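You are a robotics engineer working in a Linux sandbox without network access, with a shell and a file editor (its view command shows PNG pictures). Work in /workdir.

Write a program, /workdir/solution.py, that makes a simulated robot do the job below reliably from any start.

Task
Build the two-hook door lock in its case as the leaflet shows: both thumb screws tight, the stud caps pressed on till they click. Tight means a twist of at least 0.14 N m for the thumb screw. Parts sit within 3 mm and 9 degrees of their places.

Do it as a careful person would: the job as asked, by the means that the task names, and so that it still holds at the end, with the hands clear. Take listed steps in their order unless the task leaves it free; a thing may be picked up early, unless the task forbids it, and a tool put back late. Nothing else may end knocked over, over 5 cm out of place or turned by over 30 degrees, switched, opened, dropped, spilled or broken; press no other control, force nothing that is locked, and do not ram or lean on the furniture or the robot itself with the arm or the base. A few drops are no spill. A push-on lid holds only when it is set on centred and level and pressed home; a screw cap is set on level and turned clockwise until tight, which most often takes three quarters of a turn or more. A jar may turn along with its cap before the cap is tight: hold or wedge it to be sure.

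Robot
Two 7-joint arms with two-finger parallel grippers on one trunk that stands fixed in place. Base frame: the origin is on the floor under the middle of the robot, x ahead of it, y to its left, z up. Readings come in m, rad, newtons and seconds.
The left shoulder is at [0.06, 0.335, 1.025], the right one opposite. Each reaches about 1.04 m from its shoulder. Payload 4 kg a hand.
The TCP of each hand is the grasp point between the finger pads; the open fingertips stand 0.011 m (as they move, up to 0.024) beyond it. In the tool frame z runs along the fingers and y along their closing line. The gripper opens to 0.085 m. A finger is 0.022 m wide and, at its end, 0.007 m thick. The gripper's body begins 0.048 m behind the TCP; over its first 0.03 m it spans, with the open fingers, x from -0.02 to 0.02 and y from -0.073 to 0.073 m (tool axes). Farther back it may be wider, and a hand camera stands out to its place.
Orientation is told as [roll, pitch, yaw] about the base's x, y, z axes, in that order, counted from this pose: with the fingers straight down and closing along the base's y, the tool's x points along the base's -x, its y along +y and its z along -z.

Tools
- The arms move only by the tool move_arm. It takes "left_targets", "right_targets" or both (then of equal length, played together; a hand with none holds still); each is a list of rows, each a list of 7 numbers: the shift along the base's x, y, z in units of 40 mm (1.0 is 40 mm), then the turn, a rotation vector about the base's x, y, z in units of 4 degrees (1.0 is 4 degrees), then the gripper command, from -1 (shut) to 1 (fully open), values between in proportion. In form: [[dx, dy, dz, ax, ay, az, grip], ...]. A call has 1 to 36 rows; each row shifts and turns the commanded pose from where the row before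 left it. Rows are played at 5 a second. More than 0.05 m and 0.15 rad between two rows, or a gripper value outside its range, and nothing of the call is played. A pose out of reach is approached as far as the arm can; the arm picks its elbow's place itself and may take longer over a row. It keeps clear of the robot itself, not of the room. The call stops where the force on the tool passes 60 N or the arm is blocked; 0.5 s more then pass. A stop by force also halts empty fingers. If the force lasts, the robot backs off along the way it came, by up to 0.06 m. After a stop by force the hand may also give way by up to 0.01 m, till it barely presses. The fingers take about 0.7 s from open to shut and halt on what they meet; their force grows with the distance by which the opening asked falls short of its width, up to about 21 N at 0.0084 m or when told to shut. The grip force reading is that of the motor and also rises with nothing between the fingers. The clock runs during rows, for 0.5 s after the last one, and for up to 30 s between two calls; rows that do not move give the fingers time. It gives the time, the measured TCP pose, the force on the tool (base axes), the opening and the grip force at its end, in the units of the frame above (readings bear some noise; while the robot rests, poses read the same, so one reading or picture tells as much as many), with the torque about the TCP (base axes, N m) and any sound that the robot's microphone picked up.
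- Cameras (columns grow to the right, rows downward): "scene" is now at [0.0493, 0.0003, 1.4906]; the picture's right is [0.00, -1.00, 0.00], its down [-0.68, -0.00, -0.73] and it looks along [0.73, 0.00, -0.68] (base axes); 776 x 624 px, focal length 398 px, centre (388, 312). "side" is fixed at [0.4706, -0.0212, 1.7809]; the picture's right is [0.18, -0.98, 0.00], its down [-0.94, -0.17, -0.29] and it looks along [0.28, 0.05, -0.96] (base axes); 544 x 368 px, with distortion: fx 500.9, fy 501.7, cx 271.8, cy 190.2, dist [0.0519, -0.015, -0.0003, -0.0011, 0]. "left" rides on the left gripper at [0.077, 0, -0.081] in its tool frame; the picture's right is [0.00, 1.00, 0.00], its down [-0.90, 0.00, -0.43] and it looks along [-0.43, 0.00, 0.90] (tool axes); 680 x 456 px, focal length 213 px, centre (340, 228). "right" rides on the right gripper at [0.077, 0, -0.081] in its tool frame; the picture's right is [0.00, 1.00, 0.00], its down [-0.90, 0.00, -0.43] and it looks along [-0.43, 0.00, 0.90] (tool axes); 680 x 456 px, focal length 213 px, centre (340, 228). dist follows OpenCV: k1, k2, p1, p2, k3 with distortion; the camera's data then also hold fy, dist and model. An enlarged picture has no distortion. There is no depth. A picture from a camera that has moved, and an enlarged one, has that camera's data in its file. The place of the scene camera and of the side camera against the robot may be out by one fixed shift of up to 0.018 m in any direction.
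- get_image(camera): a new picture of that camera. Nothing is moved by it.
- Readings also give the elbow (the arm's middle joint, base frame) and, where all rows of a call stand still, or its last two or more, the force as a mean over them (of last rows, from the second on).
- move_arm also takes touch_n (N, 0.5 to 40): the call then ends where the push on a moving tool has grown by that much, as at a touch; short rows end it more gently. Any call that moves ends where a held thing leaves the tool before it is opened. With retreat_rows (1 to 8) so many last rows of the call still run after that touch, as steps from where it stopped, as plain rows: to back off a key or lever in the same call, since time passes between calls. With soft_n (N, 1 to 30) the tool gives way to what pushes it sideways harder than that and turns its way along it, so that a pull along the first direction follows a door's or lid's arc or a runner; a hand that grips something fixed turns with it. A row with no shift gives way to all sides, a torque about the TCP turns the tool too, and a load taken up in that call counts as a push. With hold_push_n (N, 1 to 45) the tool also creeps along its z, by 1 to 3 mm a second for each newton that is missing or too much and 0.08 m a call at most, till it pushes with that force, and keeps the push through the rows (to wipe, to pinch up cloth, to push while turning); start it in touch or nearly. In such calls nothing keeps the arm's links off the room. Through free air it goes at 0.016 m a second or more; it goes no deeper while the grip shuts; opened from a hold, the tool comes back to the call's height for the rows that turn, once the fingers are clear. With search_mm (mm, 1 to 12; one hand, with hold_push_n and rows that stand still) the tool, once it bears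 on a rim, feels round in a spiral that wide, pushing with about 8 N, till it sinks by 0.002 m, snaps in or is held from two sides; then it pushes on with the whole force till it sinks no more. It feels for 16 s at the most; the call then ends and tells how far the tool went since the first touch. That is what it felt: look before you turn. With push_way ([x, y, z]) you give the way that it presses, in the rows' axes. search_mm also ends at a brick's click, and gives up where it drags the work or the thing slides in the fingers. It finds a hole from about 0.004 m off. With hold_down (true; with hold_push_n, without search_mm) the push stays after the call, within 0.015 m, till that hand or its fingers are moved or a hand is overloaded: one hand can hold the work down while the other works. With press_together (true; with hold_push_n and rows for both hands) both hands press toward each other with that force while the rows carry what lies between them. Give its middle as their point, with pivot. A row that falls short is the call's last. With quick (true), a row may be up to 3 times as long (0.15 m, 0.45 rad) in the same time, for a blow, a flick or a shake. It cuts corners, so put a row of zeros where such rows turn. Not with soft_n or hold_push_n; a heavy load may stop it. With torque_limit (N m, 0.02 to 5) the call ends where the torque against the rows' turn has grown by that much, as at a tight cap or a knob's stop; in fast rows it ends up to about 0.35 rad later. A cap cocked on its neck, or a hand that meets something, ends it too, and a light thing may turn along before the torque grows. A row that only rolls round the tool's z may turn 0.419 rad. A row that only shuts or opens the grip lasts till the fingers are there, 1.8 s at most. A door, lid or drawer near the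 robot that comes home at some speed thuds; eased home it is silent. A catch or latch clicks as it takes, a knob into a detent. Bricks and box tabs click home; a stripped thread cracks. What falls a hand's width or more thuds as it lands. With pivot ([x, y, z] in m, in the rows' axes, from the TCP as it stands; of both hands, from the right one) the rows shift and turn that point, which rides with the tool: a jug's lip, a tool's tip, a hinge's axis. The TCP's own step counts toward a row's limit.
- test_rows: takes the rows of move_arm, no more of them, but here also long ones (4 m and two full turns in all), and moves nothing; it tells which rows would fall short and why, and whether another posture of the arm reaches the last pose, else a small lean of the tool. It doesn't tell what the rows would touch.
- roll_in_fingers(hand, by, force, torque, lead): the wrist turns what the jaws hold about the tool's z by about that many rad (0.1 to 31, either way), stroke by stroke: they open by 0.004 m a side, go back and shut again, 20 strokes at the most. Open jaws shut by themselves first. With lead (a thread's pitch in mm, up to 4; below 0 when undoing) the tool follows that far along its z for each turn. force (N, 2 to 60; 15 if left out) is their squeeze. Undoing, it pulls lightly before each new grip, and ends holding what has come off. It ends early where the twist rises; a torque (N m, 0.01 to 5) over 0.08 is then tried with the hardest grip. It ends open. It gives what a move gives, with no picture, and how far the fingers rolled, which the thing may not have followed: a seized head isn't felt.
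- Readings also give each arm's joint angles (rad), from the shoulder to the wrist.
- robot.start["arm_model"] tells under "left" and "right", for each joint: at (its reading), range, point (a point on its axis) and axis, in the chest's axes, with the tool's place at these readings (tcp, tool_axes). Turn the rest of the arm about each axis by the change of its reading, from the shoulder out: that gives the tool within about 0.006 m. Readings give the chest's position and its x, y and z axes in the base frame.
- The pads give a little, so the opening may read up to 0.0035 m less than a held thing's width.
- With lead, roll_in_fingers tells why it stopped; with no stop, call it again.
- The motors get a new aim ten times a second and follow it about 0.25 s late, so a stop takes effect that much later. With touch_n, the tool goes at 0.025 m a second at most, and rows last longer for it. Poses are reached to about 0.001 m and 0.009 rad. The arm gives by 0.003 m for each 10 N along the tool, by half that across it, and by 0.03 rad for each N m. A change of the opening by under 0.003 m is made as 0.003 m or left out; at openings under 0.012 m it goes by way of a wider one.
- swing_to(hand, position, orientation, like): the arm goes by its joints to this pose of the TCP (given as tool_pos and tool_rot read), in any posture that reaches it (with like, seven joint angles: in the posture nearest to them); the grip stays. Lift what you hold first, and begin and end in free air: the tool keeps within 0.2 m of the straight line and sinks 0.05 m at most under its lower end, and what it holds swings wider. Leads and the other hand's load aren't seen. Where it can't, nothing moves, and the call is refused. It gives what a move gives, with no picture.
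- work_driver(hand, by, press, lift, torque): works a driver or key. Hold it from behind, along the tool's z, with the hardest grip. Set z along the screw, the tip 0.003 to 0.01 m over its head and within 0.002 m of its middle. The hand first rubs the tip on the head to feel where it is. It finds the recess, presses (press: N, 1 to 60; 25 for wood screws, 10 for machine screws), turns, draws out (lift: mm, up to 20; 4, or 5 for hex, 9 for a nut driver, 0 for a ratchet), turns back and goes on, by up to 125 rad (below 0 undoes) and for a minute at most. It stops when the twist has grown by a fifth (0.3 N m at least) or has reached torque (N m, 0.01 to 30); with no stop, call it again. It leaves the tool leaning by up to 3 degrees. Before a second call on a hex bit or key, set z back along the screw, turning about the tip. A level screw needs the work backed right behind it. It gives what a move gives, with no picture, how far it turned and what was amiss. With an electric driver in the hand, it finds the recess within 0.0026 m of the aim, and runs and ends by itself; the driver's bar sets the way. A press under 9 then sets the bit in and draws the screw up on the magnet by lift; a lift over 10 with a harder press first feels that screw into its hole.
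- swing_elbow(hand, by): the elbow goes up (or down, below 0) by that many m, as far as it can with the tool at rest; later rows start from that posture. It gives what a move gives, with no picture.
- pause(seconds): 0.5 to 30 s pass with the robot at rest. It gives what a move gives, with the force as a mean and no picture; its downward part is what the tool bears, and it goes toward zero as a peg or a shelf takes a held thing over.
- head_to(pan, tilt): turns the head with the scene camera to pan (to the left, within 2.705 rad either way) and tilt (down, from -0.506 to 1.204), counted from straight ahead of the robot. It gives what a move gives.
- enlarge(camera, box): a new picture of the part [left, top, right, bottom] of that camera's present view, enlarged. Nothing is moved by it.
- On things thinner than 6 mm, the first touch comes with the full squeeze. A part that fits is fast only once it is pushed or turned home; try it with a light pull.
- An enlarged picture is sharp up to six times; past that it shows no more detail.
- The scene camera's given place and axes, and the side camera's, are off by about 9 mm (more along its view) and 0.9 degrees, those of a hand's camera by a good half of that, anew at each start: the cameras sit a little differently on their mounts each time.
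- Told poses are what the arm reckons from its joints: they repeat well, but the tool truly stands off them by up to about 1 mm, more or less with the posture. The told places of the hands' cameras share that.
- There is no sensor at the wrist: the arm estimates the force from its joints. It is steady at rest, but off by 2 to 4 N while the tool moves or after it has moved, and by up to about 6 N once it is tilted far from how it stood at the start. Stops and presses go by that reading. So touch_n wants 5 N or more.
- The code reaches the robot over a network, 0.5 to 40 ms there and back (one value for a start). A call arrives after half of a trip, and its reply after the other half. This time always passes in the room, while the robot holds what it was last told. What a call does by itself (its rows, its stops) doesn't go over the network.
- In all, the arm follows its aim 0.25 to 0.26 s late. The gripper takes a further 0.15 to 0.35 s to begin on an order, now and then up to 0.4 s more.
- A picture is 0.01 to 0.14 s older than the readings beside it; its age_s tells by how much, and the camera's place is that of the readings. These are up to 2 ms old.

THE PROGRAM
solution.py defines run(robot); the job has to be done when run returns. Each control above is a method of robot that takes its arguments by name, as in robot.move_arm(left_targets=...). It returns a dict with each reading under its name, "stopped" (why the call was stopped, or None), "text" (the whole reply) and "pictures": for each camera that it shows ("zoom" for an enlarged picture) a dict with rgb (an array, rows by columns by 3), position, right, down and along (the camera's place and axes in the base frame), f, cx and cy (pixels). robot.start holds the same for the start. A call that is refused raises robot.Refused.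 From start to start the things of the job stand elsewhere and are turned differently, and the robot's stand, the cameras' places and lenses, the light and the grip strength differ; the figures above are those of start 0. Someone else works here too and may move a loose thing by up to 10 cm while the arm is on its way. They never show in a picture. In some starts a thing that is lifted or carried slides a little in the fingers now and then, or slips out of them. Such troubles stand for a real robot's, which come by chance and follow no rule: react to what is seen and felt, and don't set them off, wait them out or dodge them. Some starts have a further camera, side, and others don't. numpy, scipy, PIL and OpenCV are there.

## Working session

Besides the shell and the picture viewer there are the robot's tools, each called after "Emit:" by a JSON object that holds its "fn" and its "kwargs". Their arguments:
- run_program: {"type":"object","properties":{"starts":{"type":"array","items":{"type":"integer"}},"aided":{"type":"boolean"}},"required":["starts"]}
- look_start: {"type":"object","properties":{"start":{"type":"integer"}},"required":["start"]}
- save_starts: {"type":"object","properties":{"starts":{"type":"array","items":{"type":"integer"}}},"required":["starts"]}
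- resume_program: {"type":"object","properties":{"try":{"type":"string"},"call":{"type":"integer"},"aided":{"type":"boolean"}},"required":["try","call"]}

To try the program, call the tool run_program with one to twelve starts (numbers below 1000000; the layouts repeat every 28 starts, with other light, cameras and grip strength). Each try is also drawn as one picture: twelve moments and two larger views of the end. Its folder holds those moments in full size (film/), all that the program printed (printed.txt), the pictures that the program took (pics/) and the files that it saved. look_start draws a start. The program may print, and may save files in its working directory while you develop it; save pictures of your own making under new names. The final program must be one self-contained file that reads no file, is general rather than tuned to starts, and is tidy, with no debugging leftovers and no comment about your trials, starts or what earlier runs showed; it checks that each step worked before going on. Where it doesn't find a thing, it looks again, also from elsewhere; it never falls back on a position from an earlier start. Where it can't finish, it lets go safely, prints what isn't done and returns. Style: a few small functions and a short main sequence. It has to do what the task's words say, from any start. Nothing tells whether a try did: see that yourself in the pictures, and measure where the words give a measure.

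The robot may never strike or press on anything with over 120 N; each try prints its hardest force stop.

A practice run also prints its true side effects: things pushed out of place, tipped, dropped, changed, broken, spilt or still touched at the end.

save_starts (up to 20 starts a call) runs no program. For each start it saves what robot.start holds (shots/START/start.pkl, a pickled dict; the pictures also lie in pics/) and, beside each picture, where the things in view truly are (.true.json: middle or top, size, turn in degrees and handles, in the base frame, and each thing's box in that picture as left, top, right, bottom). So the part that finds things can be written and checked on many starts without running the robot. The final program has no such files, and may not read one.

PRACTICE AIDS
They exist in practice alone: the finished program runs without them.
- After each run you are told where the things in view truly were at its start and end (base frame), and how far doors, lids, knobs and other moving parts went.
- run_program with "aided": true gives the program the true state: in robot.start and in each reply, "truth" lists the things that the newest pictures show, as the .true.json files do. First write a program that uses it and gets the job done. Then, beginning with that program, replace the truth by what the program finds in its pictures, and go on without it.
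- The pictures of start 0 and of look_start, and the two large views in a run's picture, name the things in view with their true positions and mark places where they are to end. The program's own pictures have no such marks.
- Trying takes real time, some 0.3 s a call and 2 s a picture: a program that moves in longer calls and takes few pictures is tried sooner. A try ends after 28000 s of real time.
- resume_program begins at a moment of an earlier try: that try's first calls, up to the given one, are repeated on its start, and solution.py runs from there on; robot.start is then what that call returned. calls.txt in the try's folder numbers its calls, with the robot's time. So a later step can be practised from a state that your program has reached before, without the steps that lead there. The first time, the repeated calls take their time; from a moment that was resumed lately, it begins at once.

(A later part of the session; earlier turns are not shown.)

```bash
cd /workdir && cat src/30_vision.py src/35_survey.py
```

```text
# ---------------------------------------------------------------- fitting shapes to pictures

CHANCE_SUPPORT = 0.35


def greenness(rgb, least=0.06, surely=0.13):
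    """From 0 to 1: how much a colour is that of the table."""
    red, green, blue = np.moveaxis(rgb, -1, 0)
    return np.clip(((green - np.maximum(red, blue)) / (green + 15) - least) / (surely - least), 0, 1)


def tint_of(rgb):
    """The gains that take a camera's colour cast out of a picture with the table in it."""
    small = cv2.resize(rgb.astype(np.float32), None, fx=0.2, fy=0.2, interpolation=cv2.INTER_AREA).reshape(-1, 3)
    green = greenness(small, 0.0, 1.0)
    table = np.median(small[green >= 0.7 * np.percentile(green, 95)], 0)
    return np.float32((0.81, 1, 0.81) * table[[1, 1, 1]] / table)


def balanced(rgb, tint):
    """A picture with its cast taken out and its exposure evened out on the table's green."""
    rgb = rgb * tint
    table = rgb[::4, ::4, 1][greenness(rgb[::4, ::4]) > 0.5]
    return rgb * np.float32(170 / np.median(table)) if len(table) > 500 else rgb


class View:
    """A picture with its camera's pose, and the boxes of the hand (in the tool's frame) that stand in it."""

    def __init__(self, rgb, f, centre, camera, tool, boxes):
        self.rgb, self.f, self.centre = rgb, f, np.array(centre, float)
        self.camera, self.eye, self.tool, self.boxes = camera, camera[:3, 3], tool, boxes
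        self.size = np.array(rgb.shape[1::-1])
        self.smooth = cv2.GaussianBlur(rgb, (0, 0), 0.8)

    def project(self, points):
        local = (points - self.eye) @ self.camera[:3, :3]
        return self.f * local[..., :2] / np.maximum(local[..., 2:], 1.0) + self.centre

    def cast(self, pixels, height):
        """Where the rays through pixels meet the level plane at a height."""
        pixels = (np.asarray(pixels, float) - self.centre) / self.f
        rays = np.concatenate([pixels, np.ones_like(pixels[..., :1])], -1) @ self.camera[:3, :3].T
        return self.eye + rays * (height - self.eye[2]) / np.minimum(rays[..., 2:], -0.05)

    def pixel_slopes(self, points):
        """How each point's pixel moves with the point: N x 2 x 3."""
        axes = self.camera[:3, :3].T
        local = (points - self.eye) @ axes.T
        return self.f / local[:, 2, None, None] * (axes[:2] - (local[:, :2] / local[:, 2:])[..., None] * axes[2])

    def scale(self, point):
        """Pixels per mm at a point."""
        return self.f / max(1.0, (point - self.eye) @ self.camera[:3, 2])

    def colours(self, pixels):
        flat = pixels.reshape(len(pixels), -1, 2).astype(np.float32)
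        values = cv2.remap(self.smooth, flat, None, cv2.INTER_LINEAR, borderMode=cv2.BORDER_REPLICATE)
        return values.reshape(pixels.shape[:-1] + (3,))

    def shows(self, points, others=()):
        """Which points are in the picture and behind neither the hand nor the other (shape, pose) pairs."""
        pixels = self.project(points)
        shown = np.all((pixels > 3) & (pixels < self.size - 4), 1)
        back = inv(self.tool)
        near = apply(back, points)[:, None]
        enter, leave = box_crossing(self.boxes[:, 0], self.boxes[:, 1], near, unit(apply(back, self.eye) - near))
        shown &= ~np.any(leave > enter, 1)
        for shape, T in others:
            back = inv(T)
            shown[shown] = ~shape.hides(apply(back, points[shown]), apply(back, self.eye))
        return shown

    def silhouette(self, shape, T, margin=0, zoom=1.0):
        """The shape's mask in a window round it, and that window's top left pixel."""
        pixels = zoom * self.project(apply(T, shape.corners))
        corner = np.floor(pixels.min(0)).astype(int) - margin
        mask = np.zeros(np.minimum(np.ceil(pixels.max(0)).astype(int) + margin + 1 - corner, 3000)[::-1], np.uint8)
        shape.draw(mask, T, lambda points: zoom * self.project(points) - corner)
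        return mask, corner


@dataclass
class Contour:
    """Points on the edges of a body that a view shows, their outward normals there, and which lie on its outline."""
    view: View
    points: np.ndarray
    normals: np.ndarray
    outline: np.ndarray
    spacing: float

    @property
    def weights(self):
        return np.where(self.outline, 1.0, 0.5)

    def pose_slopes(self, T):
        """How far each point moves along its normal, in pixels, with a nudge of T."""
        slopes = np.einsum("ni,nij->nj", self.normals, self.view.pixel_slopes(self.points))
        return np.c_[slopes, np.radians(np.cross(self.points - T[:3, 3], slopes))]

    def bareness(self, green=0.9, bright=110):
        """The share of the outline just inside of which the picture shows the table, at least so green and bright."""
        inset = max(3.0, 0.8 * self.view.scale(self.points[0]))
        colours = self.view.colours((self.view.project(self.points) - inset * self.normals)[:, None])[:, 0]
        return np.sum(self.outline & (greenness(colours) > green) & (colours[:, 1] > bright)) / max(1, self.outline.sum())

    def evidence(self, trust=1.0):
        """For each point, how much the picture speaks for it or against it."""
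        if not len(self.points):
            return np.zeros(0)
        where, strength = self.edges(4)
        return self.spacing * self.weights * (trust * np.max(strength * np.exp(-where ** 2 / 3), 1) - CHANCE_SUPPORT)

    def edges(self, reach):
        """The picture's edges along each normal: their offsets in pixels, and strengths from 0 to 1."""
        along = np.arange(-reach - 4, reach + 5)
        across = self.normals[:, None, ::-1] * (1, -1) * np.array([-1.5, 0, 1.5])[:, None]
        line = self.view.project(self.points)[:, None] + along[:, None] * self.normals[:, None]
        profile = self.view.colours(line[:, :, None] + across[:, None]).mean(2)
        slope = norm(profile[:, 4:-2] - profile[:, 2:-4], axis=2) / 2
        left, mid, right = slope[:, :-2], slope[:, 1:-1], slope[:, 2:]
        peak = (mid > left) & (mid >= right)
        where = along[4:-4] + peak * (left - right) / np.minimum(2 * (left - 2 * mid + right), -1e-6)
        strength = peak * mid ** 2 / (mid ** 2 + 4.0 ** 2) * (mid / (ndimage.maximum_filter1d(mid, 7, axis=1) + 1e-6)) ** 2
        green = greenness(profile)
        before, after = green[:, 1:-7], green[:, 7:-1]
        return where, strength * np.where(self.outline[:, None], 1 - 0.7 * before, 1 - 0.7 * np.minimum(before, after))


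def contour(shape, T, view, others=(), spacing=3.0, most=500):
    """What a view shows of a shape's outline and sharp edges."""
    start, end, one, other = shape.edges.transpose(1, 0, 2)
    sight = apply(inv(T), view.eye) - start
    facing = (np.sum(one * sight, 1) > 0).astype(int) + (np.sum(other * sight, 1) > 0)
    seen = np.flatnonzero((facing == 1) | (facing == 2) & shape.sharp)
    a, b = apply(T, start[seen]), apply(T, end[seen])
    run = view.project(b) - view.project(a)
    length = np.minimum(norm(run, axis=1), 3000) / facing[seen] + 1e-9
    ends = np.cumsum(length)
    spacing = max(spacing, ends[-1] / (3 * most))
    marks = np.arange(0, ends[-1], spacing)
    k = np.searchsorted(ends, marks)
    points = b[k] - ((ends[k] - marks) / length[k])[:, None] * (b - a)[k]
    keep = np.flatnonzero(view.shows(points, [(shape, T)] + list(others)))
    spacing *= max(1, len(keep) / most)
    keep = keep[np.linspace(0, len(keep) - 1, min(most, len(keep))).astype(int)]
    points, k = points[keep], k[keep]
    normals = unit(run[k])[:, ::-1] * (1, -1)
    outward = np.einsum("nij,nj->ni", view.pixel_slopes(points), (one + other)[seen[k]] @ T[:3, :3].T)
    normals *= np.where(np.sum(normals * outward, 1) < 0, -1, 1)[:, None]
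    return Contour(view, points, normals, facing[seen[k]] == 1, spacing)


@dataclass
class Fit:
    """A pose, the share of the shape's edges that the pictures bear out there, and those edges' length in pixels."""
    pose: np.ndarray
    support: float
    length: float = 0.0

    @property
    def evidence(self):
        return (self.support - CHANCE_SUPPORT) * self.length


def best_fit(fits):
    return max(fits, key=lambda found: found.support)


def marking(shape, T, view):
    """A factor for or against a pose that turns up a hole or mark (a shape's last solid): the view has to show it."""
    mark = shape.solids[-1]
    if not mark.hole or T[2, 2] * (1 if mark.rim == UPPER else -1) < 0.9:
        return 1.0
    rim = apply(T, mark.rings[mark.rim])
    inside, outside = (np.median(view.colours(view.project(rim + by * (rim - rim.mean(0)))[None]), 1) for by in (-0.5, 0.3))
    return 1.6 if norm(inside - outside) > 0.2 * norm(inside + outside) else 0.5


DRAWS = np.random.default_rng(0).normal(size=(2500, 6)) * np.linspace(0, 1.6, 2500)[:, None] ** 0.5


def best_draw(contours, T, spread, z, extent):
    """Of many poses within an extent of z, the one whose edges meet most of the pictures', and how closely they lie."""
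    draws, score, gaps = extent * DRAWS, 0, []
    for c in contours:
        moves = c.pose_slopes(T) @ spread @ draws.T
        reach = int(np.clip(np.percentile(np.abs(moves[:, -200:]), 98), 4, 90))
        gaps.append(max(1.0, reach / 12))
        strength = c.edges(reach)[1]
        bell = -(np.arange(-round(2 * gaps[-1]), round(2 * gaps[-1]) + 1) / gaps[-1]) ** 2 / 6
        ridge = np.pad(ndimage.grey_dilation(strength, structure=bell[None]).clip(0), ((0, 0), (1, 1)))
        cells = np.clip(np.round(moves).astype(int) + reach + 1, 0, 2 * reach + 2)
        score = score + c.weights @ np.take_along_axis(ridge, cells, 1)
    score = score / sum(c.weights.sum() for c in contours) - 0.004 * np.sum((z + draws) ** 2, 1)
    return z + draws[np.argmax(score)], max(gaps)


def pulled(contours, T, spread, z, blur):
    """One least-squares step of z towards the edges within about blur pixels, and the share of edges so found."""
    A, b, found = np.eye(6), -z, 0
    for c in contours:
        where, strength = c.edges(int(3 * blur) + 1)
        near = strength * np.exp(-where ** 2 / (2 * blur ** 2))
        total = near.sum(1)
        slopes = c.pose_slopes(T) @ spread
        weighted = slopes.T * c.weights * total / (total + 0.15) / (3 * blur) ** 2
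        A, b = A + weighted @ slopes, b + weighted @ (np.sum(near * where, 1) / (total + 1e-9))
        found += c.weights @ near.max(1)
    return z + np.linalg.solve(A, b), found / sum(c.weights.sum() for c in contours)


def fit(shape, guess, spread, views, others=()):
    """The pose, some likely nudges (the columns of spread) from the guess, that lays a shape on the views' edges."""
    z, support, blur = np.zeros(6), 0.0, 1.0
    finest = max(1.0, 0.15 * views[0].scale(apply(guess, shape.middle)))
    for extent in (1.0, 0.35, 0, 0, 0, 0, 0):
        T = nudge(guess, spread @ z)
        contours = [c for c in (contour(shape, T, view, others) for view in views) if len(c.points) > 11]
        if not contours:
            return Fit(guess, 0.0)
        if extent:
            z, blur = best_draw(contours, T, spread, z, extent)
            blur *= 2
        else:
            z, support = pulled(contours, T, spread, z, max(blur, finest))
            blur *= 0.6
    support *= min(1.0, 1.2 - 2 * np.mean([c.bareness() for c in contours]))
    return Fit(nudge(guess, spread @ z), support, sum(c.spacing * c.weights.sum() for c in contours))
# ---------------------------------------------------------------- finding the things on the table

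TABLE = 740.0
RACKED = ("bar", "cover")


def tones(rgb):
    """For each tone of part, how well each pixel's colour suits it."""
    red, green, blue = np.moveaxis(rgb, -1, 0)
    warm, ruddy = (red - blue) / (red + blue + 30) > 0.19, (red - green) / (red + green + 30) > 0.21
    glare, dark = rgb.min(-1) > 150, rgb.max(-1) < 110
    suits = {"brass": warm & ~ruddy | glare, "red": ruddy, "black": dark & ~warm, "grey": ~warm, "pale": ~warm & ~dark}
    return {tone: np.where(fits, 1, 0.4).astype(np.float32) for tone, fits in suits.items()}


def grown(mask, by):
    return cv2.dilate(mask.astype(np.uint8), cv2.getStructuringElement(cv2.MORPH_ELLIPSE, (2 * by + 1,) * 2)) > 0


def window(image, corner, size):
    """A part of an image, with zeros where it reaches beyond."""
    shift = np.float32([[1, 0, -corner[0]], [0, 1, -corner[1]]])
    return cv2.warpAffine(image, shift, (int(size[0]), int(size[1])), flags=cv2.INTER_NEAREST)


def stencil(mask, rim):
    """Weights that give the contrast between a mask and the rim round it."""
    ring = grown(mask, rim) & (mask == 0)
    return (0.5 * mask / max(1, mask.sum()) - 0.5 * ring / max(1, ring.sum())).astype(np.float32)


class Scan:
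    """A view of the table, split into its green, the stuff on it that is yet to be named, and the rest."""

    def __init__(self, view):
        self.view, self.tones = view, tones(view.smooth)
        self.scale = view.scale(view.cast(view.centre, TABLE))
        self.green = greenness(view.smooth) > 0.5
        hand = np.zeros(self.green.shape, np.uint8)
        for box in view.boxes:
            corners = view.project(apply(view.tool, list(itertools.product(*box.T))))
            cv2.fillConvexPoly(hand, cv2.convexHull(corners.astype(np.int32)), 1)
        wide = 2 * int(55 * self.scale) + 1
        rest = np.pad(~self.green, wide, constant_values=True).astype(np.uint8)
        beyond = cv2.morphologyEx(rest, cv2.MORPH_OPEN, np.ones((wide, wide), np.uint8))[wide:-wide, wide:-wide]
        self.stuff = ~self.green & ~grown(hand | beyond, 3)

    def shown(self, shape, T):
        """The share of a body that is in view."""
        return self.view.shows(apply(T, shape.skin[::len(shape.skin) // 40 + 1])).mean()

    def account_for(self, thing):
        mask, corner = self.view.silhouette(*thing.body, margin=8)
        self.stuff &= window(grown(mask, int(2 * self.scale)).astype(np.uint8), -corner, self.view.size) == 0

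    def blobs(self, table):
        """The patches of stuff as (area in square mm, box, centre), largest first; with a map, those on the table."""
        solid = cv2.morphologyEx(self.stuff.astype(np.uint8), cv2.MORPH_OPEN, np.ones((3, 3), np.uint8))
        _, _, stats, centres = cv2.connectedComponentsWithStats(grown(solid, 2).astype(np.uint8))
        blobs = [(s[4] / self.view.scale(self.view.cast(c, TABLE)) ** 2, s[:4], c) for s, c in zip(stats[1:], centres[1:])]
        blobs = [b for b in blobs if b[0] > 110 and (not table or table.bears(self.view.cast(b[2], TABLE)))]
        return sorted(blobs, key=lambda b: -b[0])

    def evidence(self, kind, corner, size):
        """In a window: 1 for stuff of the kind's colour, down to -1 for the table."""
        stuff, green = (window(mask.astype(np.uint8), corner, size) for mask in (self.stuff, self.green))
        return stuff * (2 * window(self.tones[kind.tone], corner, size) - 1) - green

    def contrast(self, kind, T):
        mask, corner = self.view.silhouette(kind.shape, T, margin=8)
        evidence, weights = self.evidence(kind, corner, mask.shape[::-1]), stencil(mask, int(2 * self.scale) + 1)
        return np.sum(evidence * weights) / (0.3 + 0.7 * np.abs(weights)[evidence != 0].sum())

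    def match(self, kind, rest, box, centre):
        """The contrast and pose at which a kind, resting in one way, best covers a blob."""
        shape, view = kind.shape, self.view
        middle = apply(rest, shape.middle)
        spot = view.cast(centre, TABLE + middle[2])
        radius = shape.radius * view.scale(spot)
        zoom = min(1.0, (14 + shape.radius / 6) / radius)
        pad = int(max(radius, 2 * radius - box[2:].max())) + 12
        corner = box[:2] - pad
        evidence = self.evidence(kind, corner, box[2:] + 2 * pad)
        evidence = cv2.resize(evidence, None, fx=zoom, fy=zoom, interpolation=cv2.INTER_AREA)
        best = (-1, None)
        for yaw in kind.yaws(rest, 5 if shape.radius > 60 else 15):
            T = pose(spot, yaw) @ pose(-middle) @ rest
            mask, at = view.silhouette(shape, T, margin=3, zoom=zoom)
            if np.all(np.less_equal(mask.shape, evidence.shape)):
                _, score, _, found = cv2.minMaxLoc(cv2.matchTemplate(evidence, stencil(mask, 2), cv2.TM_CCORR))
                if score > best[0]:
                    moved = view.cast(centre + corner + (found - at + 0.5) / zoom - 0.5, spot[2])
                    best = (score, pose(moved - spot) @ T)
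        return best


def likeness(kind, guess, scans, others):
    """How well the scans that show it bear out a kind near a guessed pose, and the pose that the best of them gives."""
    shape, results = kind.shape, []
    racked, middle = kind.name in RACKED, apply(guess, shape.middle)
    spread = freedom(guess, (2.5, 2.5, 3 * racked), (3 * racked, 3 * racked, 2.5 if shape.radius > 60 else 7), pose(middle))
    for scan in scans:
        shown = scan.shown(shape, guess)
        if shown > 0.5:
            found = fit(shape, guess, spread, [scan.view], others)
            results.append((shown ** 4, (found.support + scan.contrast(kind, found.pose)) / 2, found.pose))
    if not results:
        return Fit(guess, 0.0)
    weights, scores, poses = zip(*results)
    return Fit(poses[np.argmax(np.multiply(weights, scores))], np.average(scores, weights=weights))


def variants(kind, T, view):
    """The poses that look much like T in a view: turned end for end, and lower down for what may be off its rack."""
    middle = apply(T, kind.shape.middle)
    places = [view.cast(view.project(middle), middle[2] - drop) for drop in ((0, 8) if kind.name in RACKED else (0,))]
    return [pose(place, yaw) @ pose(-middle) @ T for place in places for yaw in (0, 180) if yaw in kind.yaws(T, 180)]


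def name_blob(blob, scan, scans, options, others, crowd):
    """Fits of the (kind, rest) options that a blob may be, or be a part of where it is up to crowd times their size."""
    area, box, centre = blob
    spot, matches, fits = scan.view.cast(centre, TABLE), [], {}
    for kind, rest in options:
        rest = pose((0, 0, 9 if kind.name in RACKED else 0)) @ rest
        size = grown(scan.view.silhouette(kind.shape, pose(spot) @ rest, 2)[0], 2).sum() / scan.view.scale(spot) ** 2
        low, high = (0.45 / crowd ** 2, 12) if kind.shape.radius > 60 else (0.45, 1.7 * crowd)
        if low < area / size < high:
            matches.append((*scan.match(kind, rest, box, centre), kind))
    least = max([0.3 if crowd == 1 else 0.2] + [score - 0.2 for score, _, _ in matches])
    for score, T, kind in matches:
        for guess in variants(kind, T, scan.view) if score > least else ():
            fits[kind] = best_fit([likeness(kind, guess, scans, others), fits.get(kind, Fit(guess, 0.0))])
    return fits


def find_things(scans, wanted, known, table):
    """The things that the scans show besides the known ones; wanted lists the kind of each that there should be.

    Where some are known already, the others may have had a fall."""
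    sightings, things = [], list(known)

    def note(fits):
        kind = max(fits, key=lambda kind: fits[kind].support)
        sightings.append(fits)
        things.append(Thing(kind, fits[kind].pose))
        account_for(things[-1])

    def account_for(thing, spindle=KINDS["spindle"]):
        if thing.kind.name == "stand" and spindle in wanted:
            found = best_fit(likeness(spindle, thing.pose @ pose((x, 0, 4)), scans, [thing.body]) for x in STAND_HOLES)
            if found.support > 0.4:
                note({spindle: found})
        for scan in scans:
            scan.account_for(thing)

    for thing in known:
        account_for(thing)
    for least, crowd in ((0.66, 1), (0.58, 1), (0.5, 4), (0.4, 4)):
        sure = [thing.kind for thing in things[len(known):]]
        options = [(kind, rest) for kind in dict.fromkeys(wanted) if sure.count(kind) < wanted.count(kind)
                   for rest in kind.rests[:None if known else 1]]
        for scan in scans:
            for blob in scan.blobs(table):
                x, y, width, height = blob[1]
                if scan.stuff[y:y + height, x:x + width].sum() > 0.4 * blob[0] * scan.scale ** 2:
                    fits = name_blob(blob, scan, scans, options, [t.body for t in things if t.kind.name in RACKED], crowd)
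                    if fits and best_fit(fits.values()).support > least:
                        note(fits)
    scores = np.array([[fits[kind].support if kind in fits else 0 for kind in wanted] for fits in sightings])
    pairs = zip(*linear_sum_assignment(scores.reshape(len(sightings), len(wanted)), maximize=True))
    return [Thing(wanted[k], sightings[i][wanted[k]].pose, fallen=bool(known)) for i, k in pairs if scores[i, k] > 0.35]


def still_there(thing, scans, things):
    """Whether the scans show a thing where it was, or can't tell."""
    others = [other.body for other in things if other is not thing and other.kind.name in RACKED + ("stand",)]
    found = likeness(thing.kind, thing.pose, scans, others)
    in_place = found.support > 0.55 and norm(apply(found.pose, thing.kind.shape.middle) - thing.middle) < 5
    return in_place or all(scan.shown(*thing.body) < 0.7 for scan in scans)


class Table:
    """A map of the table's top, and points on its backdrop: the leaflet that leans there and the wall beyond."""
    CELL, CORNER, SIZE = 4.0, np.array([380.0, -760.0]), (170, 380)

    def __init__(self, scans, things, earlier):
        cells = np.stack(np.indices(self.SIZE), -1).reshape(-1, 2) * self.CELL + self.CORNER
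        points = np.c_[cells, np.full(len(cells), TABLE)]
        top = self.covered([thing.skin for thing in things]) | (earlier.top if earlier else False)
        for scan in scans:
            pixels = scan.view.project(points).reshape(*self.SIZE, 2).astype(np.float32)
            top |= cv2.remap(scan.green.astype(np.uint8), pixels, None, cv2.INTER_NEAREST) > 0
        patches = ndimage.label(ndimage.binary_opening(ndimage.binary_closing(top, iterations=2), iterations=3))[0]
        self.top = ndimage.binary_fill_holes(patches == np.bincount(patches[patches > 0]).argmax())
        columns = np.flatnonzero(self.top.any(0))[6:-6:2]
        edge = np.c_[self.SIZE[0] - self.top[::-1, columns].argmax(0), columns] * self.CELL + self.CORNER
        edge[edge[:, 0] > edge[:, 0].max() - 25, 0] += 30
        self.backdrop = np.concatenate([np.c_[edge + (0.2 * z + depth, 0), np.full(len(edge), TABLE + z)]
                                        for z in range(0, 300, 12) for depth in (0, 35, 70)])

    def half_width(self, sign):
        """How far out the table reaches on one side of the robot."""
        return np.max(sign * (np.flatnonzero(self.top.any(0)) * self.CELL + self.CORNER[1]))

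    def bears(self, point):
        """Whether a point is over the top, well inside its edge."""
        return self.room([], point) > 8

    def cells(self, points):
        index = np.clip(np.round((points[..., :2] - self.CORNER) / self.CELL).astype(int), 0, np.array(self.SIZE) - 1)
        return index[..., 0], index[..., 1]

    def covered(self, clouds):
        grid = np.zeros(self.SIZE, bool)
        for points in clouds:
            grid[self.cells(points)] = True
        return grid

    def room(self, clouds, points, edge=True):
        """How far each of the points is from the clouds of points and, unless told not, from the table's edge."""
        free = (self.top | (not edge)) & ~self.covered(clouds)
        return self.CELL * ndimage.distance_transform_edt(free)[self.cells(points)]
```

```bash
cd /workdir && cat src/37_search.py src/40_hand.py
```

```text
# ---------------------------------------------------------------- finding a part that has fallen onto others

SEARCH_RADIUS = 90.0
NORMALS = heading(np.arange(16) * 22.5).T


def relief(points, cell, half, floor):
    """The height of the topmost point in each cell of a square grid round the origin."""
    grid = np.full((2 * half + 3,) * 2, floor, np.float32)
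    cells = np.clip(np.round(points[:, :2] / cell).astype(int) + half + 1, 0, 2 * half + 2)
    np.maximum.at(grid, tuple(cells.T), points[:, 2].astype(np.float32))
    return grid[1:-1, 1:-1]


def perches(kind, spot, points, cell):
    """Yields turns of a kind, each with the places near a spot where it could lie so on the table or on the points.

    At a place it lies at the tilt that lets its centroid sink lowest."""
    def heights(rot):
        depths = relief(body @ rot.T * (1, 1, -1), cell, span, -np.inf)
        under = np.isfinite(depths)
        return (grounds[under] + depths[under][:, None, None]).max(0) + 1

    body = kind.shape.skin - kind.shape.centroid
    near, span = int(SEARCH_RADIUS / cell), int(norm(body, axis=1).max() / cell) + 1
    body -= 1.2 * unit(body)
    grounds = sliding_window_view(relief(points - (*spot, 0), cell, near + span, TABLE), (2 * near + 1,) * 2)
    places = (np.stack(np.indices(grounds.shape[2:]), -1) - near) * cell + spot
    for rest in kind.rests:
        pitch, roll, _ = np.minimum(15, np.degrees(18 / np.ptp(body @ rest[:3, :3].T, axis=0)))
        tilts = [turn((a * roll, b * pitch, 0)) @ rest[:3, :3] for a in range(-3, 4) for b in range(-3, 4)]
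        for yaw in kind.yaws(rest, 6 if kind.shape.radius > 60 else 15):
            rots = turn((0, 0, yaw)) @ tilts
            levels = np.array([heights(rot) for rot in rots])
            for rot, level, stable in zip(rots, levels, levels < levels.min(0) + 0.7):
                if stable.any():
                    yield rot, np.c_[places[stable], level[stable]] - rot @ kind.shape.centroid


class Clues:
    """The edges in a view that could be a kind's, by their colour and since the known bodies don't account for them."""

    def __init__(self, view, kind, known, slack):
        self.view, self.shape, self.known = view, kind.shape, known
        self.suits = tones(view.smooth)[kind.tone] * (1 - greenness(view.smooth))
        contours = [contour(*body, view, [other for other in known if other is not body], 2.0, 6000) for body in known]
        self.marks = np.concatenate([view.project(c.points) for c in contours]).round().astype(int).T[::-1]
        self.claims = np.concatenate([c.evidence() for c in contours])
        normals, scale = np.concatenate([c.normals for c in contours]), view.scale(view.cast(view.centre, TABLE))
        slopes = np.stack([cv2.Sobel(view.smooth, cv2.CV_32F, *way, scale=1 / 8) for way in ((1, 0), (0, 1))], -1)
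        whole, maps = np.sum(slopes ** 2, (2, 3)), []
        for normal in NORMALS.astype(np.float32):
            slope = np.sum((slopes @ normal) ** 2, 2)
            crest = slope >= np.max([0.92 * whole] + [window(slope, 1.3 * s * normal, view.size) for s in BOTH], 0)
            taken = np.zeros(slope.shape, bool)
            taken[tuple(self.marks[:, np.abs(normals @ normal) > 0.85])] = True
            strength = slope / (slope + 16) * window(self.suits, -scale * normal, view.size) * crest
            strength[grown(taken, 3)] *= 0.2
            nearby = cv2.dilate(strength, np.ones((2 * int(slack * scale) + 1,) * 2, np.uint8))
            maps.append(cv2.GaussianBlur(nearby, (0, 0), 0.7 * slack * scale))
        self.maps = np.array(maps)

    def rough(self, rot, places):
        """The evidence for the kind, so turned, at each of many places."""
        middle = places.mean(0)
        c = contour(self.shape, pose(middle, rot=rot), self.view, most=60)
        pixels = self.view.project(c.points + (places - middle)[:, None])
        u, v = np.clip(pixels, 0, self.view.size - 1).astype(int).T
        return c.spacing * c.weights @ (self.maps[np.argmax(c.normals @ NORMALS.T, 1)[:, None], v, u] - 0.25)

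    def gain(self, T):
        """How much better the view is explained with the kind at T, where it hides some of the known edges."""
        mask, corner = self.view.silhouette(self.shape, T, margin=4)
        mask = window(grown(mask, 2).astype(np.uint8), -corner, self.view.size) > 0
        c = contour(self.shape, T, self.view, self.known)
        suited = np.sqrt(np.sum(self.suits[mask]) / max(1, mask.sum()))
        return c.evidence(suited).sum() - self.claims[mask[tuple(self.marks)]].sum()


def search(kind, spot, views, things, guesses):
    """The likeliest pose of a kind, among the known things near a spot or near one of the guesses, and its gain."""
    def refined(T):
        turns = np.minimum(8, np.degrees(3 * cell / norm((shape.high - shape.low) * (1 - np.eye(3)), axis=1)))
        for wide in (1.0, 0.4):
            T = fit(shape, T, wide * freedom(T, [0.8 * cell] * 3, turns, T @ pose(shape.middle)), views, known).pose
        return T

    shape, cell, guesses, leads = kind.shape, 2 + kind.shape.radius / 40, list(guesses), []
    known = [thing.body for thing in things]
    clues = [Clues(view, kind, known, cell / 2) for view in views]
    for rot, places in perches(kind, spot, np.concatenate([thing.skin for thing in things]), cell):
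        scores = sum(clue.rough(rot, places) for clue in clues)
        leads += [(scores[k], pose(places[k], rot=rot)) for k in np.argsort(scores)[-3:]]
    for _, T in sorted(leads, key=lambda lead: -lead[0]):
        if all(norm(apply(T - other, shape.corners), axis=1).max() > 3 * cell for other in guesses):
            guesses.append(T)
        if len(guesses) > 24:
            break
    poses = [refined(T) for T in guesses]
    gains = [sum(clue.gain(T) * marking(shape, T, clue.view) ** 0.3 for clue in clues) for T in poses]
    return poses[np.argmax(gains)], max(gains)
# ---------------------------------------------------------------- the hands

DOWN = np.diag([-1.0, 1.0, -1.0])
STILL = np.zeros(6)
PICTURE = np.array([680, 456])
ROW_UNITS = np.array([40, 40, 40, 4, 4, 4])
UPPER_ARM, FOREARM, WRIST, REACH = 421.0, 314.4, 309.5, 727.0
HOVER, APPROACH, RELEASE = 55.0, 7.0, 4.0
OWN_HALF_WIDTH = 425.0


class Trouble(Exception):
    """A step that did not work out."""


def tool_pose(x, y, z, yaw, pitch=0.0, roll=0.0):
    """The tool at a place, tipped from straight down about its own level axes and then yawed."""
    return pose((x, y, z), rot=turn((0, 0, yaw)) @ turn((roll, pitch, 0)) @ DOWN)


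def raised(T, by):
    return pose((0, 0, by)) @ T


def tip_height(tool, opening):
    """How high over the table the pads' lowest corner is."""
    x, y, z, height = tool[2]
    return height + z * fingertip(opening) - abs(x) * PAD_WIDTH / 2 - abs(y) * (opening / 2 + PAD_THICKNESS) - TABLE


def fit_mount(mount, pictures, shift):
    """The pose of a hand's camera in the tool's frame, about a shift from a guess, going by pictures of the open fingers."""
    here = np.eye(4)
    views = [View(p["rgb"].astype(np.float32), p["f"], (p["cx"] - 0.5, p["cy"] - 0.5), mount, here, KNUCKLES) for p in pictures]
    found = fit(OPEN_FINGERS, here, freedom(here, [shift] * 3, [0.6] * 3), views)
    return Fit(inv(found.pose) @ mount, found.support)


class Hand:
    """One arm with its gripper and camera. Its wrist and elbow keep within a bound on their side, clear of the room."""

    def __init__(self, robot, side, sign):
        self.robot, self.side, self.sign = robot, side, sign
        self.shoulder = 1000 * np.array(robot.start["chest position"]) + (60, 335 * sign, 0)
        self.home, self.bound = tool_pose(500, OWN_HALF_WIDTH * sign, 1000, 180), OWN_HALF_WIDTH
        self.asked, self.level, self.load, self.heard = FULLY_OPEN, 0.0, None, ""
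        self.read(robot.start)

    def read(self, reply):
        rot = Rotation.from_euler("xyz", reply[self.side + "_tool_rot"]).as_matrix() @ DOWN
        self.tool = raised(pose(1000 * np.array(reply[self.side + "_tool_pos"]), rot=rot), self.level)
        self.opening, self.joints = 1000 * reply[self.side + "_opening"], np.degrees(reply[self.side + "_joint angles"])
        self.elbow = 1000 * np.array(reply[self.side + "_elbow"])
        self.heard += str(reply.get("heard", ""))
        if self.load:
            self.load.thing.pose = self.tool @ self.load.held

    def call(self, control, **arguments):
        """Calls one of the robot's controls and takes in this hand's readings."""
        try:
            reply = getattr(self.robot, control)(**arguments)
        except self.robot.Refused as refusal:
            raise Trouble(f"{control} was refused: {refusal}") from refusal
        self.read(reply)
        if "left the tool" in (reply["stopped"] or ""):
            load, self.load, reply["stopped"] = self.load, None, None
            if load:
                raise Trouble(f"the {load.thing.kind.name} slipped out of the fingers")
        return reply

    def relevel(self, by):
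        """Corrects the heights that the arm tells."""
        self.level, self.tool = self.level + by, raised(self.tool, by)

    def stance(self, T):
        """The arguments of tool_pose for T, with the yaw in the span that this wrist can turn through."""
        lean = unit(T[:2, 2]) * arccos(-T[2, 2])
        tipping = np.array([lean[1], -lean[0], 0])
        yaw, outward = bearing(-(turn(-tipping) @ T[:3, 0])), bearing(T[:3, 3] - self.shoulder)
        roll, pitch, _ = turn((0, 0, -yaw)) @ tipping
        return np.r_[T[:3, 3], outward + self.sign * (self.sign * (yaw - outward) % 360), pitch, roll]

    def wrist_turn(self, T):
        return self.stance(T)[3] - bearing(T[:3, 3] - self.shoulder)

    def swing(self, place, wrist_turn):
        """Goes by its joints to a place, upright, where rows would drag the elbow out.

        With a load only the wrist turns; without, the elbow also comes back on top."""
        outward = bearing(place - self.shoulder)
        joints = np.array([-self.sign * outward, 45, 0, 70, 0, 65, 180 - self.sign * wrist_turn])
        if self.load:
            joints = np.r_[self.joints[:6], self.joints[6] - self.sign * (wrist_turn - self.wrist_turn(self.tool))]
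        reply = self.call("swing_to", hand=self.side, position=((place - (0, 0, self.level)) / 1000).tolist(),
                          orientation=[0, 0, float(np.radians(outward + wrist_turn))],
                          like=np.radians(joints.clip(-174, 174)).tolist())
        self.tuck_elbow()
        if reply["stopped"]:
            raise Trouble(f"the {self.side} arm was stopped")

    def tuck_elbow(self):
        """Brings an elbow that sticks out to the side back on top."""
        aside = np.cross(unit((apply(self.tool, (0, 0, -WRIST)) - self.shoulder) * (1, 1, 0)), self.elbow - self.shoulder)[2]
        if self.sign * aside > 25 and self.sign * self.elbow[1] > self.bound - 50:
            self.call("swing_elbow", hand=self.side, by=0.3)

    def strain(self, tools):
        """A cost for working at each of many poses, which is infinite where the arm can't."""
        along = tools[..., :3, 2]
        wrist = tools[..., :3, 3] - WRIST * along - self.shoulder
        span, outward = norm(wrist[..., :2], axis=-1), unit(wrist * (1, 1, 0))
        stretch = np.maximum(norm(wrist, axis=-1), np.hypot(span, wrist[..., 2] + HOVER))
        elbow = arccos((FOREARM ** 2 + stretch ** 2 - UPPER_ARM ** 2) / (2 * FOREARM * stretch))
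        slope = (np.arctan2(wrist[..., 2] + HOVER, span) - np.radians(elbow))[..., None]
        forearm, under = np.cos(slope) * outward + np.sin(slope) * Z, np.sin(slope) * outward - np.cos(slope) * Z
        bend = np.sum(forearm * along, -1)
        twist = arccos(-np.sum(unit(forearm - bend[..., None] * along) * tools[..., :3, 0], -1))
        out = self.sign * (wrist[..., 1] + self.shoulder[1])
        across, tilt = -np.minimum(out, self.sign * tools[..., 1, 3]), arccos(-along[..., 2])
        cost = (np.maximum(stretch - 705, 0) / 12 + np.maximum(35 - twist, 0) / 8 + tilt / 20 + (tilt / 42) ** 2 +
                np.maximum(across - 100, 0) / 60 + np.maximum(out + 60 - self.bound, 0) / 40)
        possible = ((stretch < REACH) & (span > 330) & (bend > -0.36) & (bend < 0.97) & (np.sum(under * along, -1) > -0.1) &
                    (twist > 20) & (across < 240) & (out < self.bound) & (tilt < 62))
        return np.where(possible, cost, np.inf)

    def within_reach(self, T):
        wrist = apply(T, (0, 0, -WRIST)) - self.shoulder
        beyond = norm(wrist[:2]) - np.sqrt((REACH + 2) ** 2 - wrist[2] ** 2)
        return pose((*(-max(beyond, 0) * unit(wrist[:2])), 0)) @ T

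    def steps(self, *goals, stride=38.0):
        """Short nudges that take the tool by way of the goals."""
        steps, here, start = [], self.tool, self.stance(self.tool)
        for end in map(self.stance, goals):
            count = int(np.ceil(max(norm((end - start)[:3]) / stride, norm((end - start)[3:]) / 7.5) - 0.01))
            for stance in np.linspace(start, end, count + 1)[1:]:
                there = self.within_reach(tool_pose(*stance))
                pieces = int(norm(offset(there, here)[:3]) / 48) + 1
                steps += [offset(there, here) / pieces] * pieces
                here, start = there, end
        return steps

    def play(self, steps, **options):
        """Plays nudges of the tool as rows, and tells whether they were stopped."""
        rows = [[*map(float, step / ROW_UNITS), 2 * self.asked / FULLY_OPEN - 1] for step in steps]
        return any(self.call("move_arm", **{self.side + "_targets": rows[k:k + 36]}, **options)["stopped"]
                   for k in range(0, len(rows), 36))

    def move(self, *goals, stride=38.0):
        """Goes through free air by way of the goals and comes to rest. Turns drag the elbow out, so it is watched."""
        for route in (goals, goals[-1:], goals[-1:]):
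            steps = np.array(self.steps(*route, stride=stride) + [STILL] * 2)
            turned = np.cumsum(norm(steps[:, 3:], axis=1))
            for stretch in np.split(steps, np.flatnonzero(np.diff(turned // 16)) + 1):
                stopped = self.play(stretch)
                if stopped or turned[-1] > 4:
                    self.tuck_elbow()
                if stopped:
                    raise Trouble(f"the {self.side} arm was stopped")
            if np.all(np.abs(offset(self.tool, self.within_reach(goals[-1]))) < 4):
                return
        raise Trouble(f"the {self.side} hand did not get to where it was sent")

    def feel(self, down, stride=2.0):
        """Goes slowly down by up to some way, and tells whether something was touched."""
        count = int(abs(down) / stride) + 1
        return self.play([np.r_[-Z * down / count, 0, 0, 0]] * count, touch_n=6.0)

    def press(self, force):
        self.play([STILL] * 5, hold_push_n=force, push_way=[0, 0, -1])

    def trim(self, goal, within):
        """Settles on a goal nearby. The arm ignores very short steps, so it makes those as a step out and one back."""
        least = np.array([2, 2, 2, 1.3, 1.3, 1.3])
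        for _ in range(5):
            miss = offset(goal, self.tool)
            wrong = np.abs(miss) > within
            if not wrong.any():
                return
            change = wrong * (miss - 0.4 * np.clip(miss, -0.7, 0.7))
            out = np.where(np.abs(change) < least, -np.sign(change) * least, 0)
            if self.play([out, change - out, STILL, STILL]):
                raise Trouble(f"the {self.side} hand was stopped")

    def open_to(self, opening):
        self.asked = float(np.clip(opening, 0, FULLY_OPEN))
        self.play([STILL] * 3)

    def close_in(self):
        """Shuts the fingers step by step, and backs off by as much as their tips come forward."""
        while 20 < self.opening < self.asked + 3:
            tip = fingertip(self.opening)
            self.open_to(self.opening - 8)
            self.play([np.r_[self.tool[:3, 2] * (tip - fingertip(self.opening)), 0, 0, 0]])
        self.open_to(0)

    def let_go(self):
        """Opens a grip a little and lifts off the work."""
        self.load = None
        if not self.asked:
            self.open_to(self.opening + RELEASE + 0.5)
        clear = self.tool @ pose((0, 0, -20))
        self.move(clear, raised(clear, 25), stride=12)

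    def picture(self, box=None):
        if box is None:
            return self.robot.get_image(camera=self.side)["pictures"][self.side]
        return self.robot.enlarge(camera=self.side, box=[int(v) for v in box])["pictures"]["zoom"]

    def box_round(self, points, margin):
        """The part of the picture that shows some points in the tool's frame, with a margin round them."""
        local = apply(inv(self.mount), points)
        depth = np.maximum(local[:, 2:], 20)
        pixels, rim = self.f * local[:, :2] / depth + PICTURE / 2, self.f * margin / depth
        low, high = np.clip([(pixels - rim).min(0), (pixels + rim).max(0)], 0, PICTURE)
        size = PICTURE * np.clip(((high - low) / PICTURE).max(), 0.2, 1)
        corner = np.clip((low + high - size) / 2, 0, PICTURE - size)
        return np.round(np.r_[corner, corner + size])

    def gauge_camera(self):
        """Finds how the camera sits on the hand from where it shows the open fingers."""
        self.move(tool_pose(650, 300 * self.sign, 920, 270 * self.sign))
        whole = self.picture()
        self.f, self.tint = whole["f"], tint_of(whole["rgb"])
        axes = np.array([whole["right"], whole["down"], whole["along"]]).T
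        told = inv(self.tool) @ pose(1000 * np.array(whole["position"]), rot=axes)
        self.mount = best_fit(fit_mount(told @ pose(along * Z), [whole], 4.5) for along in range(-24, 25, 6)).pose
        close = [self.picture(self.box_round(OPEN_FINGERS.solids[k].edges()[:, 0], 3)) for k in (0, 2, 4)]
        found = fit_mount(fit_mount(self.mount, [whole] + close, 1.5).pose, close, 1.0)
        self.mount = found.pose
        if found.support < 0.35:
            raise Trouble(f"the {self.side} camera does not show its fingers")

    def view(self, boxes):
        """A view put together from rows of enlarged pictures."""
        pictures = [[self.picture(box) for box in row] for row in boxes]
        rgb = np.vstack([np.hstack([balanced(p["rgb"], self.tint) for p in row]) for row in pictures])
        first = pictures[0][0]
        return View(rgb, first["f"], (first["cx"] - 0.5, first["cy"] - 0.5), self.tool @ self.mount, self.tool,
                    gripper_boxes(self.opening)[:7])

    def overlook(self):
        return self.view([[(u, v, u + 255, v + 171) for u in (85, 340)] for v in (0, 171)])

    def look(self, points, margin=8.0):
        """An enlarged view of the points, with a margin round them."""
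        return self.view([[self.box_round(apply(inv(self.tool), points), margin)]])
```

```bash
cd /workdir && cat src/50_plan.py
```

```text
# ---------------------------------------------------------------- choosing a hand, a grip and a way

NOTHING = np.zeros((0, 3))
DETOUR = 8.0
PLAIN = ("plunger", "detent", "guide", "lever")


@dataclass
class Hold:
    """A way to grip a part: the tool's pose in the part's frame with the fingers as deep as they need go,
    and points between the gripped faces with their places along the grip's span."""
    grip: Grip
    tool: np.ndarray
    patch: np.ndarray
    along: np.ndarray
    cost: float

    def backed(self, by):
        return self.tool @ pose((0, 0, -by))

    def looseness(self, back):
        """A cost for how little of the pads, and how far from the grip's middle, bears on the part."""
        x, _, z = apply(inv(self.backed(back)), self.patch).T
        bite = np.minimum(PAD_WIDTH / 2 - np.abs(x), fingertip(self.grip.width) - z)
        if bite.max() < 1.7:
            return np.inf
        return 10 / min(bite.max(), 7) + abs(self.along[bite > 0].mean()) / 6

    def clearance(self, T, points, spare, margin):
        """How far the tool must back off, with the part at T, to be clear of the table and the points."""
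        tool, width = T @ self.tool, self.grip.width
        if tool[2, 2] > -0.45:
            return 99.0
        boxes = gripper_boxes(width, width + spare)
        lowest = np.where(tool[2, :3] > 0, boxes[:, 0], boxes[:, 1]) @ tool[2, :3] + tool[2, 3] - TABLE
        sunk = max(0.6 - lowest[:6].min(), 6 - lowest[6:].min()) / -tool[2, 2]
        crowded = overreach(tool, boxes, points, margin) + min(1.0, 0.1 * np.ptp(self.grip.heights))
        return np.clip(max(sunk, crowded), 0, 99)


def overreach(tool, boxes, points, margin):
    """How far the tool must back off along its axis for its boxes, widened by a margin, to be clear of the points."""
    x, y, z = apply(inv(tool), points).T
    near = (np.abs(x) < 110) & (np.abs(y) < 80) & (z < 30)
    x, y, z = x[near], np.abs(y[near]), z[near]
    inside = [z[(x > low[0] - margin) & (x < high[0] + margin) & (y > low[1] - margin) & (y < high[1] + margin)] - high[2]
              for low, high in boxes if high[1] > 0]
    return -np.concatenate(inside + [[99.0]]).min()


def corner_grips(kind):
    """Grips on opposite corners of a plain small part, for where its faces can't be got at."""
    for across in range(0, 180, 15) if kind.name in PLAIN else ():
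        outline, frame = kind.shape.solids[0].rings[1, :, :2], turn((0, 0, across))[:2, :2]
        ends = outline[[np.argmin(outline @ frame[:, 0]), np.argmax(outline @ frame[:, 0])]]
        width, skew = np.abs((ends[1] - ends[0]) @ frame)
        if across % 90 and skew < min(14, 0.45 * width):
            yield Grip(width, across, (-1, 1), (0, kind.shape.high[2] - skew / 3), 8 - skew / 2, ends.mean(0), 12)


def end_grips(kind):
    """The grip on the top and the foot of a small part, for when it lies on its side."""
    (x0, y0, _), (x1, y1, height) = 0.8 * kind.shape.low, kind.shape.high * (0.8, 0.8, 1)
    return [Grip(height, 0, (y0, y1), (x0, x1), 6, (-height / 2, 0), 3, 90)] * (kind.name in PLAIN + ("cylinder", "cap"))


def as_it_lies(thing):
    """A stand-in for a thing, with grips from all sides on it as it lies: across its centroid, or if perched beside it."""
    frame = pose((*apply(thing.pose, thing.kind.shape.centroid)[:2], thing.skin[:, 2].min()))
    shape, grips = Assembly([(thing.kind.shape, inv(frame) @ thing.pose)]), []
    for across, station in itertools.product(range(0, 180, 5), range(-36, 37, 12) if thing.perched else (0,)):
        axes = turn((0, 0, across))
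        turned = shape.skin @ axes
        between = turned[np.abs(turned[:, 1] - station) < PAD_WIDTH / 2]
        (near, _, low), (far, _, high) = between.min(0, initial=np.inf), between.max(0, initial=-np.inf)
        if near < 0 < far < near + FULLY_OPEN - APPROACH and high > low + 2:
            centre, cost = axes[:2, :2] @ ((near + far) / 2, station), (far - near + abs(station)) / 5
            grips.append(Grip(far - near, across, (-1, 1), (low, high), 8 * (not thing.perched), tuple(centre), cost))
    kind = Kind("part", 1, thing.kind.tone, 360, grips=tuple(grips))
    kind.shape = shape
    return Thing(kind, frame, perched=thing.perched)


@cache
def holds_of(kind):
    holds = []
    for grip in (*kind.grips, *corner_grips(kind), *end_grips(kind)):
        bearings = range(0, 360, ROUND) if grip.across is None else (grip.across, grip.across + 180)
        (u0, u1), (z0, z1) = grip.span, grip.heights
        patch = np.mgrid[u0:u1 + 0.1, :1, z0:z1 + 0.1:0.5].reshape(3, -1).T
        for across, shift, tilt in itertools.product(bearings, set(grip.shift * np.linspace(-1, 1, 5)), range(-180, 180, 10)):
            frame = pose(rot=turn(grip.roll * Y)) @ pose((*grip.centre, 0), across - 90)
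            pinch = tool_pose(0, 0, (z0 + min(z1, z0 + 14)) / 2, 0, tilt) @ pose((shift, 0, 8 - fingertip(grip.width)))
            hold = Hold(grip, frame @ pinch, apply(frame, patch), patch[:, 0], grip.cost + abs(shift) / 30)
            if any((rest @ hold.tool)[2, 2] < -0.45 for rest in kind.rests):
                own = overreach(hold.tool, gripper_boxes(grip.width + 1.5, grip.width + APPROACH), kind.shape.skin, 0)
                hold.tool = hold.backed(max(0, own + 1))
                holds += [hold] * bool(hold.looseness(0) < np.inf)
    return holds


@dataclass
class Plan:
    """A hand, its hold, its tool's pose in the part's frame, its opening, and which of the goals the part is to go to."""
    hand: Hand
    hold: Hold
    tool: np.ndarray
    opening: float
    goal: int
    cost: float


def around(points, T, radius=230):
    return points[norm(points[:, :2] - T[:2, 3], axis=1) < radius]


def best_plan(hands, thing, goals, extra, points, spare=APPROACH):
    """The cheapest way to take a thing to one of the goals, each with an extra cost, or None.

    A thing that has fallen onto others is best taken by tall faces, and if need be with little opening to spare."""
    start, goals = thing.pose, np.array(goals)
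    holds = [hold for hold in holds_of(thing.kind) if (start @ hold.tool)[2, 2] < -0.45]
    tools = np.array([hold.tool for hold in holds]).reshape(-1, 4, 4)
    bounds = np.array([hand.strain(start @ tools) + hand.strain(goals[:, None] @ tools) for hand in hands])
    bounds += np.array([hold.cost + 40 * thing.perched / max(6, np.ptp(hold.grip.heights)) for hold in holds])
    bounds += np.reshape(extra, (-1, 1))
    near_start, near_goal = around(points, start), cache(lambda g: around(points, goals[g]))
    at_start = cache(lambda h: holds[h].clearance(start, near_start, spare, (spare - 2.5) / 3))
    at_goal = cache(lambda g, h: holds[h].clearance(goals[g], near_goal(g), RELEASE, 0.5))
    start_cost = cache(lambda h: holds[h].looseness(at_start(h)))
    best, limit = None, np.inf
    for k, g, h in zip(*np.unravel_index(np.argsort(bounds, None), bounds.shape)):
        if not bounds[k, g, h] + 1.4 < limit or at_goal.cache_info().currsize > 2000:
            break
        if bounds[k, g, h] + start_cost(h) < limit:
            back = max(at_start(h), at_goal(g, h) - thing.kind.drop * (goals[g, 2, 3] > TABLE + 1))
            cost = bounds[k, g, h] + holds[h].looseness(back)
            if cost < limit:
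                best, limit = Plan(hands[k], holds[h], holds[h].backed(back), holds[h].grip.width + spare, g, cost), cost
    if best is None and thing.perched and spare == APPROACH:
        return best_plan(hands, thing, goals, extra, points, 3.0)
    return best


def hold_costs(hands, kind, places, points):
    """Half the cost of each hand and hold, for each of many places where a part lies the same way up."""
    holds, near = holds_of(kind), around(points, places[0])
    own = np.array([hold.cost + hold.looseness(hold.clearance(places[0], near, RELEASE, 0.5)) for hold in holds]) / 2
    usable = np.isfinite(own)
    tools = places[:, None] @ np.array([hold.tool for hold in holds])[usable]
    costs = np.full((len(places), len(hands), len(holds)), np.inf, np.float32)
    costs[:, :, usable] = own[usable] + np.stack([hand.strain(tools) for hand in hands], 1)
    return costs


def clear_spots(table, kind, rest, clouds, most=2000):
    """The roomiest places on the table where a part may be set down among the clouds of points, and a cost for each."""
    step = 20 if kind.shape.radius > 60 else 30
    spots = np.array([pose((x, y, TABLE), yaw) for yaw in range(0, 360, 30)
                      for x in range(520, 790, step) for y in range(-440, 441, step)]) @ rest
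    sample = kind.shape.skin[::len(kind.shape.skin) // 150 + 1]
    room = table.room(clouds, sample @ spots[:, :3, :3].transpose(0, 2, 1) + spots[:, None, :3, 3]).min(1)
    best = np.argsort(np.random.default_rng(0).uniform(0, 15, len(room)) - np.minimum(room, 45))
    best = best[room[best] > min(14, room.max() - 3)][:most]
    return spots[best], np.maximum(45 - room[best], 0) / 5


def stopovers(hands, table, thing, clouds, goal, lock):
    """The best places to set a thing down on its way to a goal in the lock, and what each leaves to be paid.

    A part that has fallen over is stood upright first, which may take several stops."""
    kind, groups = thing.kind, []

    def costs_at(places):
        palms = np.einsum("sij,hj->shi", places, [hold.tool @ (0, 0, -90, 1) for hold in holds_of(kind)])
        cramped = (palms[..., 2] < TABLE + 75) & (table.room([*clouds, table.backdrop], palms, edge=False) < 65)
        return hold_costs(hands, kind, places, NOTHING) + np.float32(8) * cramped[:, None]

    for rest in kind.rests[:1 if thing.upright else None]:
        places, crowding = clear_spots(table, kind, rest, clouds, 2000 if thing.upright else 500)
        leaving, lying = costs_at(places), np.full(len(places), 0 if rest is kind.rests[0] else np.inf)
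        for lean in [rest] if thing.upright else kind.leans(rest):
            spots = places @ inv(rest) @ lean
            groups.append((spots, crowding, lying, leaving, leaving if lean is rest else costs_at(spots)))
    spots, crowding, lying, leaving, arriving = map(np.concatenate, zip(*groups))
    onward = (leaving + hold_costs(hands, kind, goal[None], lock)).min((1, 2)) + crowding + lying
    for _ in range(3):
        by_hold = (arriving + onward[:, None, None]).min(0)
        onward = np.minimum(onward, (leaving + by_hold).min((1, 2)) + crowding + DETOUR)
    onward += norm(spots[:, :2, 3] - thing.pose[:2, 3], axis=1) / 200
    whole = (arriving + hold_costs(hands, kind, thing.pose[None], np.concatenate(clouds))).min((1, 2)) + onward
    best = np.argsort(whole)[:200]
    return spots[best], onward[best]


SITE = np.array([(x, y, 0) for x in np.linspace(-126, 126, 43) for y in np.linspace(-32, 36, 12)] +
                [(x, y, 0) for x in np.linspace(-66, 80, 25) for y in np.linspace(-53, -32, 5)])


def in_the_way(thing, site):
    """How far a thing is from where the lock will take up room with the case at a site."""
    return cdist(thing.skin[::len(thing.skin) // 60 + 1, :2], apply(site, SITE)[:, :2]).min()


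def site_costs(hands, table, case, things):
    """Sites for the case, its present one first, with a cost for the reach and the clearing that each would take."""
    sites = np.array([case.pose] + [pose((x, y, TABLE), side * 90 + yaw) for side in BOTH for yaw in range(-30, 31, 10)
                                    for x in range(550, 720, 10) for y in range(-150, 151, 10)])
    points = SITE @ sites[:, :3, :3].transpose(0, 2, 1) + sites[:, None, :3, 3]
    room = table.room([thing.skin for thing in things if not thing.kind.grips], points).min(1)
    sites, points, room = (values[room > 8] for values in (sites, points, room))
    costs = np.maximum(25 - room, 0) / 6 + np.maximum(70 - table.room([], points).min(1), 0) / 15
    costs += np.array([5.0 * (not np.allclose(site, case.pose)) for site in sites])
    for thing in things:
        if thing.kind.grips and thing is not case:
            gap = table.room([thing.skin], points, edge=False).min(1)
            costs += np.where(gap < 12, 20 if thing.kind.name == "screw" else 12, np.maximum(35 - gap, 0) / 8)
    for name, *seat in LEAFLET:
        seats = sites[:, :3, :3] @ seat + sites[:, :3, 3]
        spans = np.array([norm(seats[:, :2] - hand.shoulder[:2], axis=1) for hand in hands])
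        costs += np.maximum(spans.min(0) - 690, 0) / (1 if name == "screw" else 6)
        for thing in (thing for thing in things if thing.kind.name == name):
            far = [max(norm(thing.middle[:2] - hand.shoulder[:2]) - 710, 0) / 25 for hand in hands]
            direct = (np.maximum(spans - 680, 0) / 10 + np.array(far)[:, None]).min(0)
            costs += np.minimum(direct, min(far) + 8) / thing.kind.count
    return sites, costs
```

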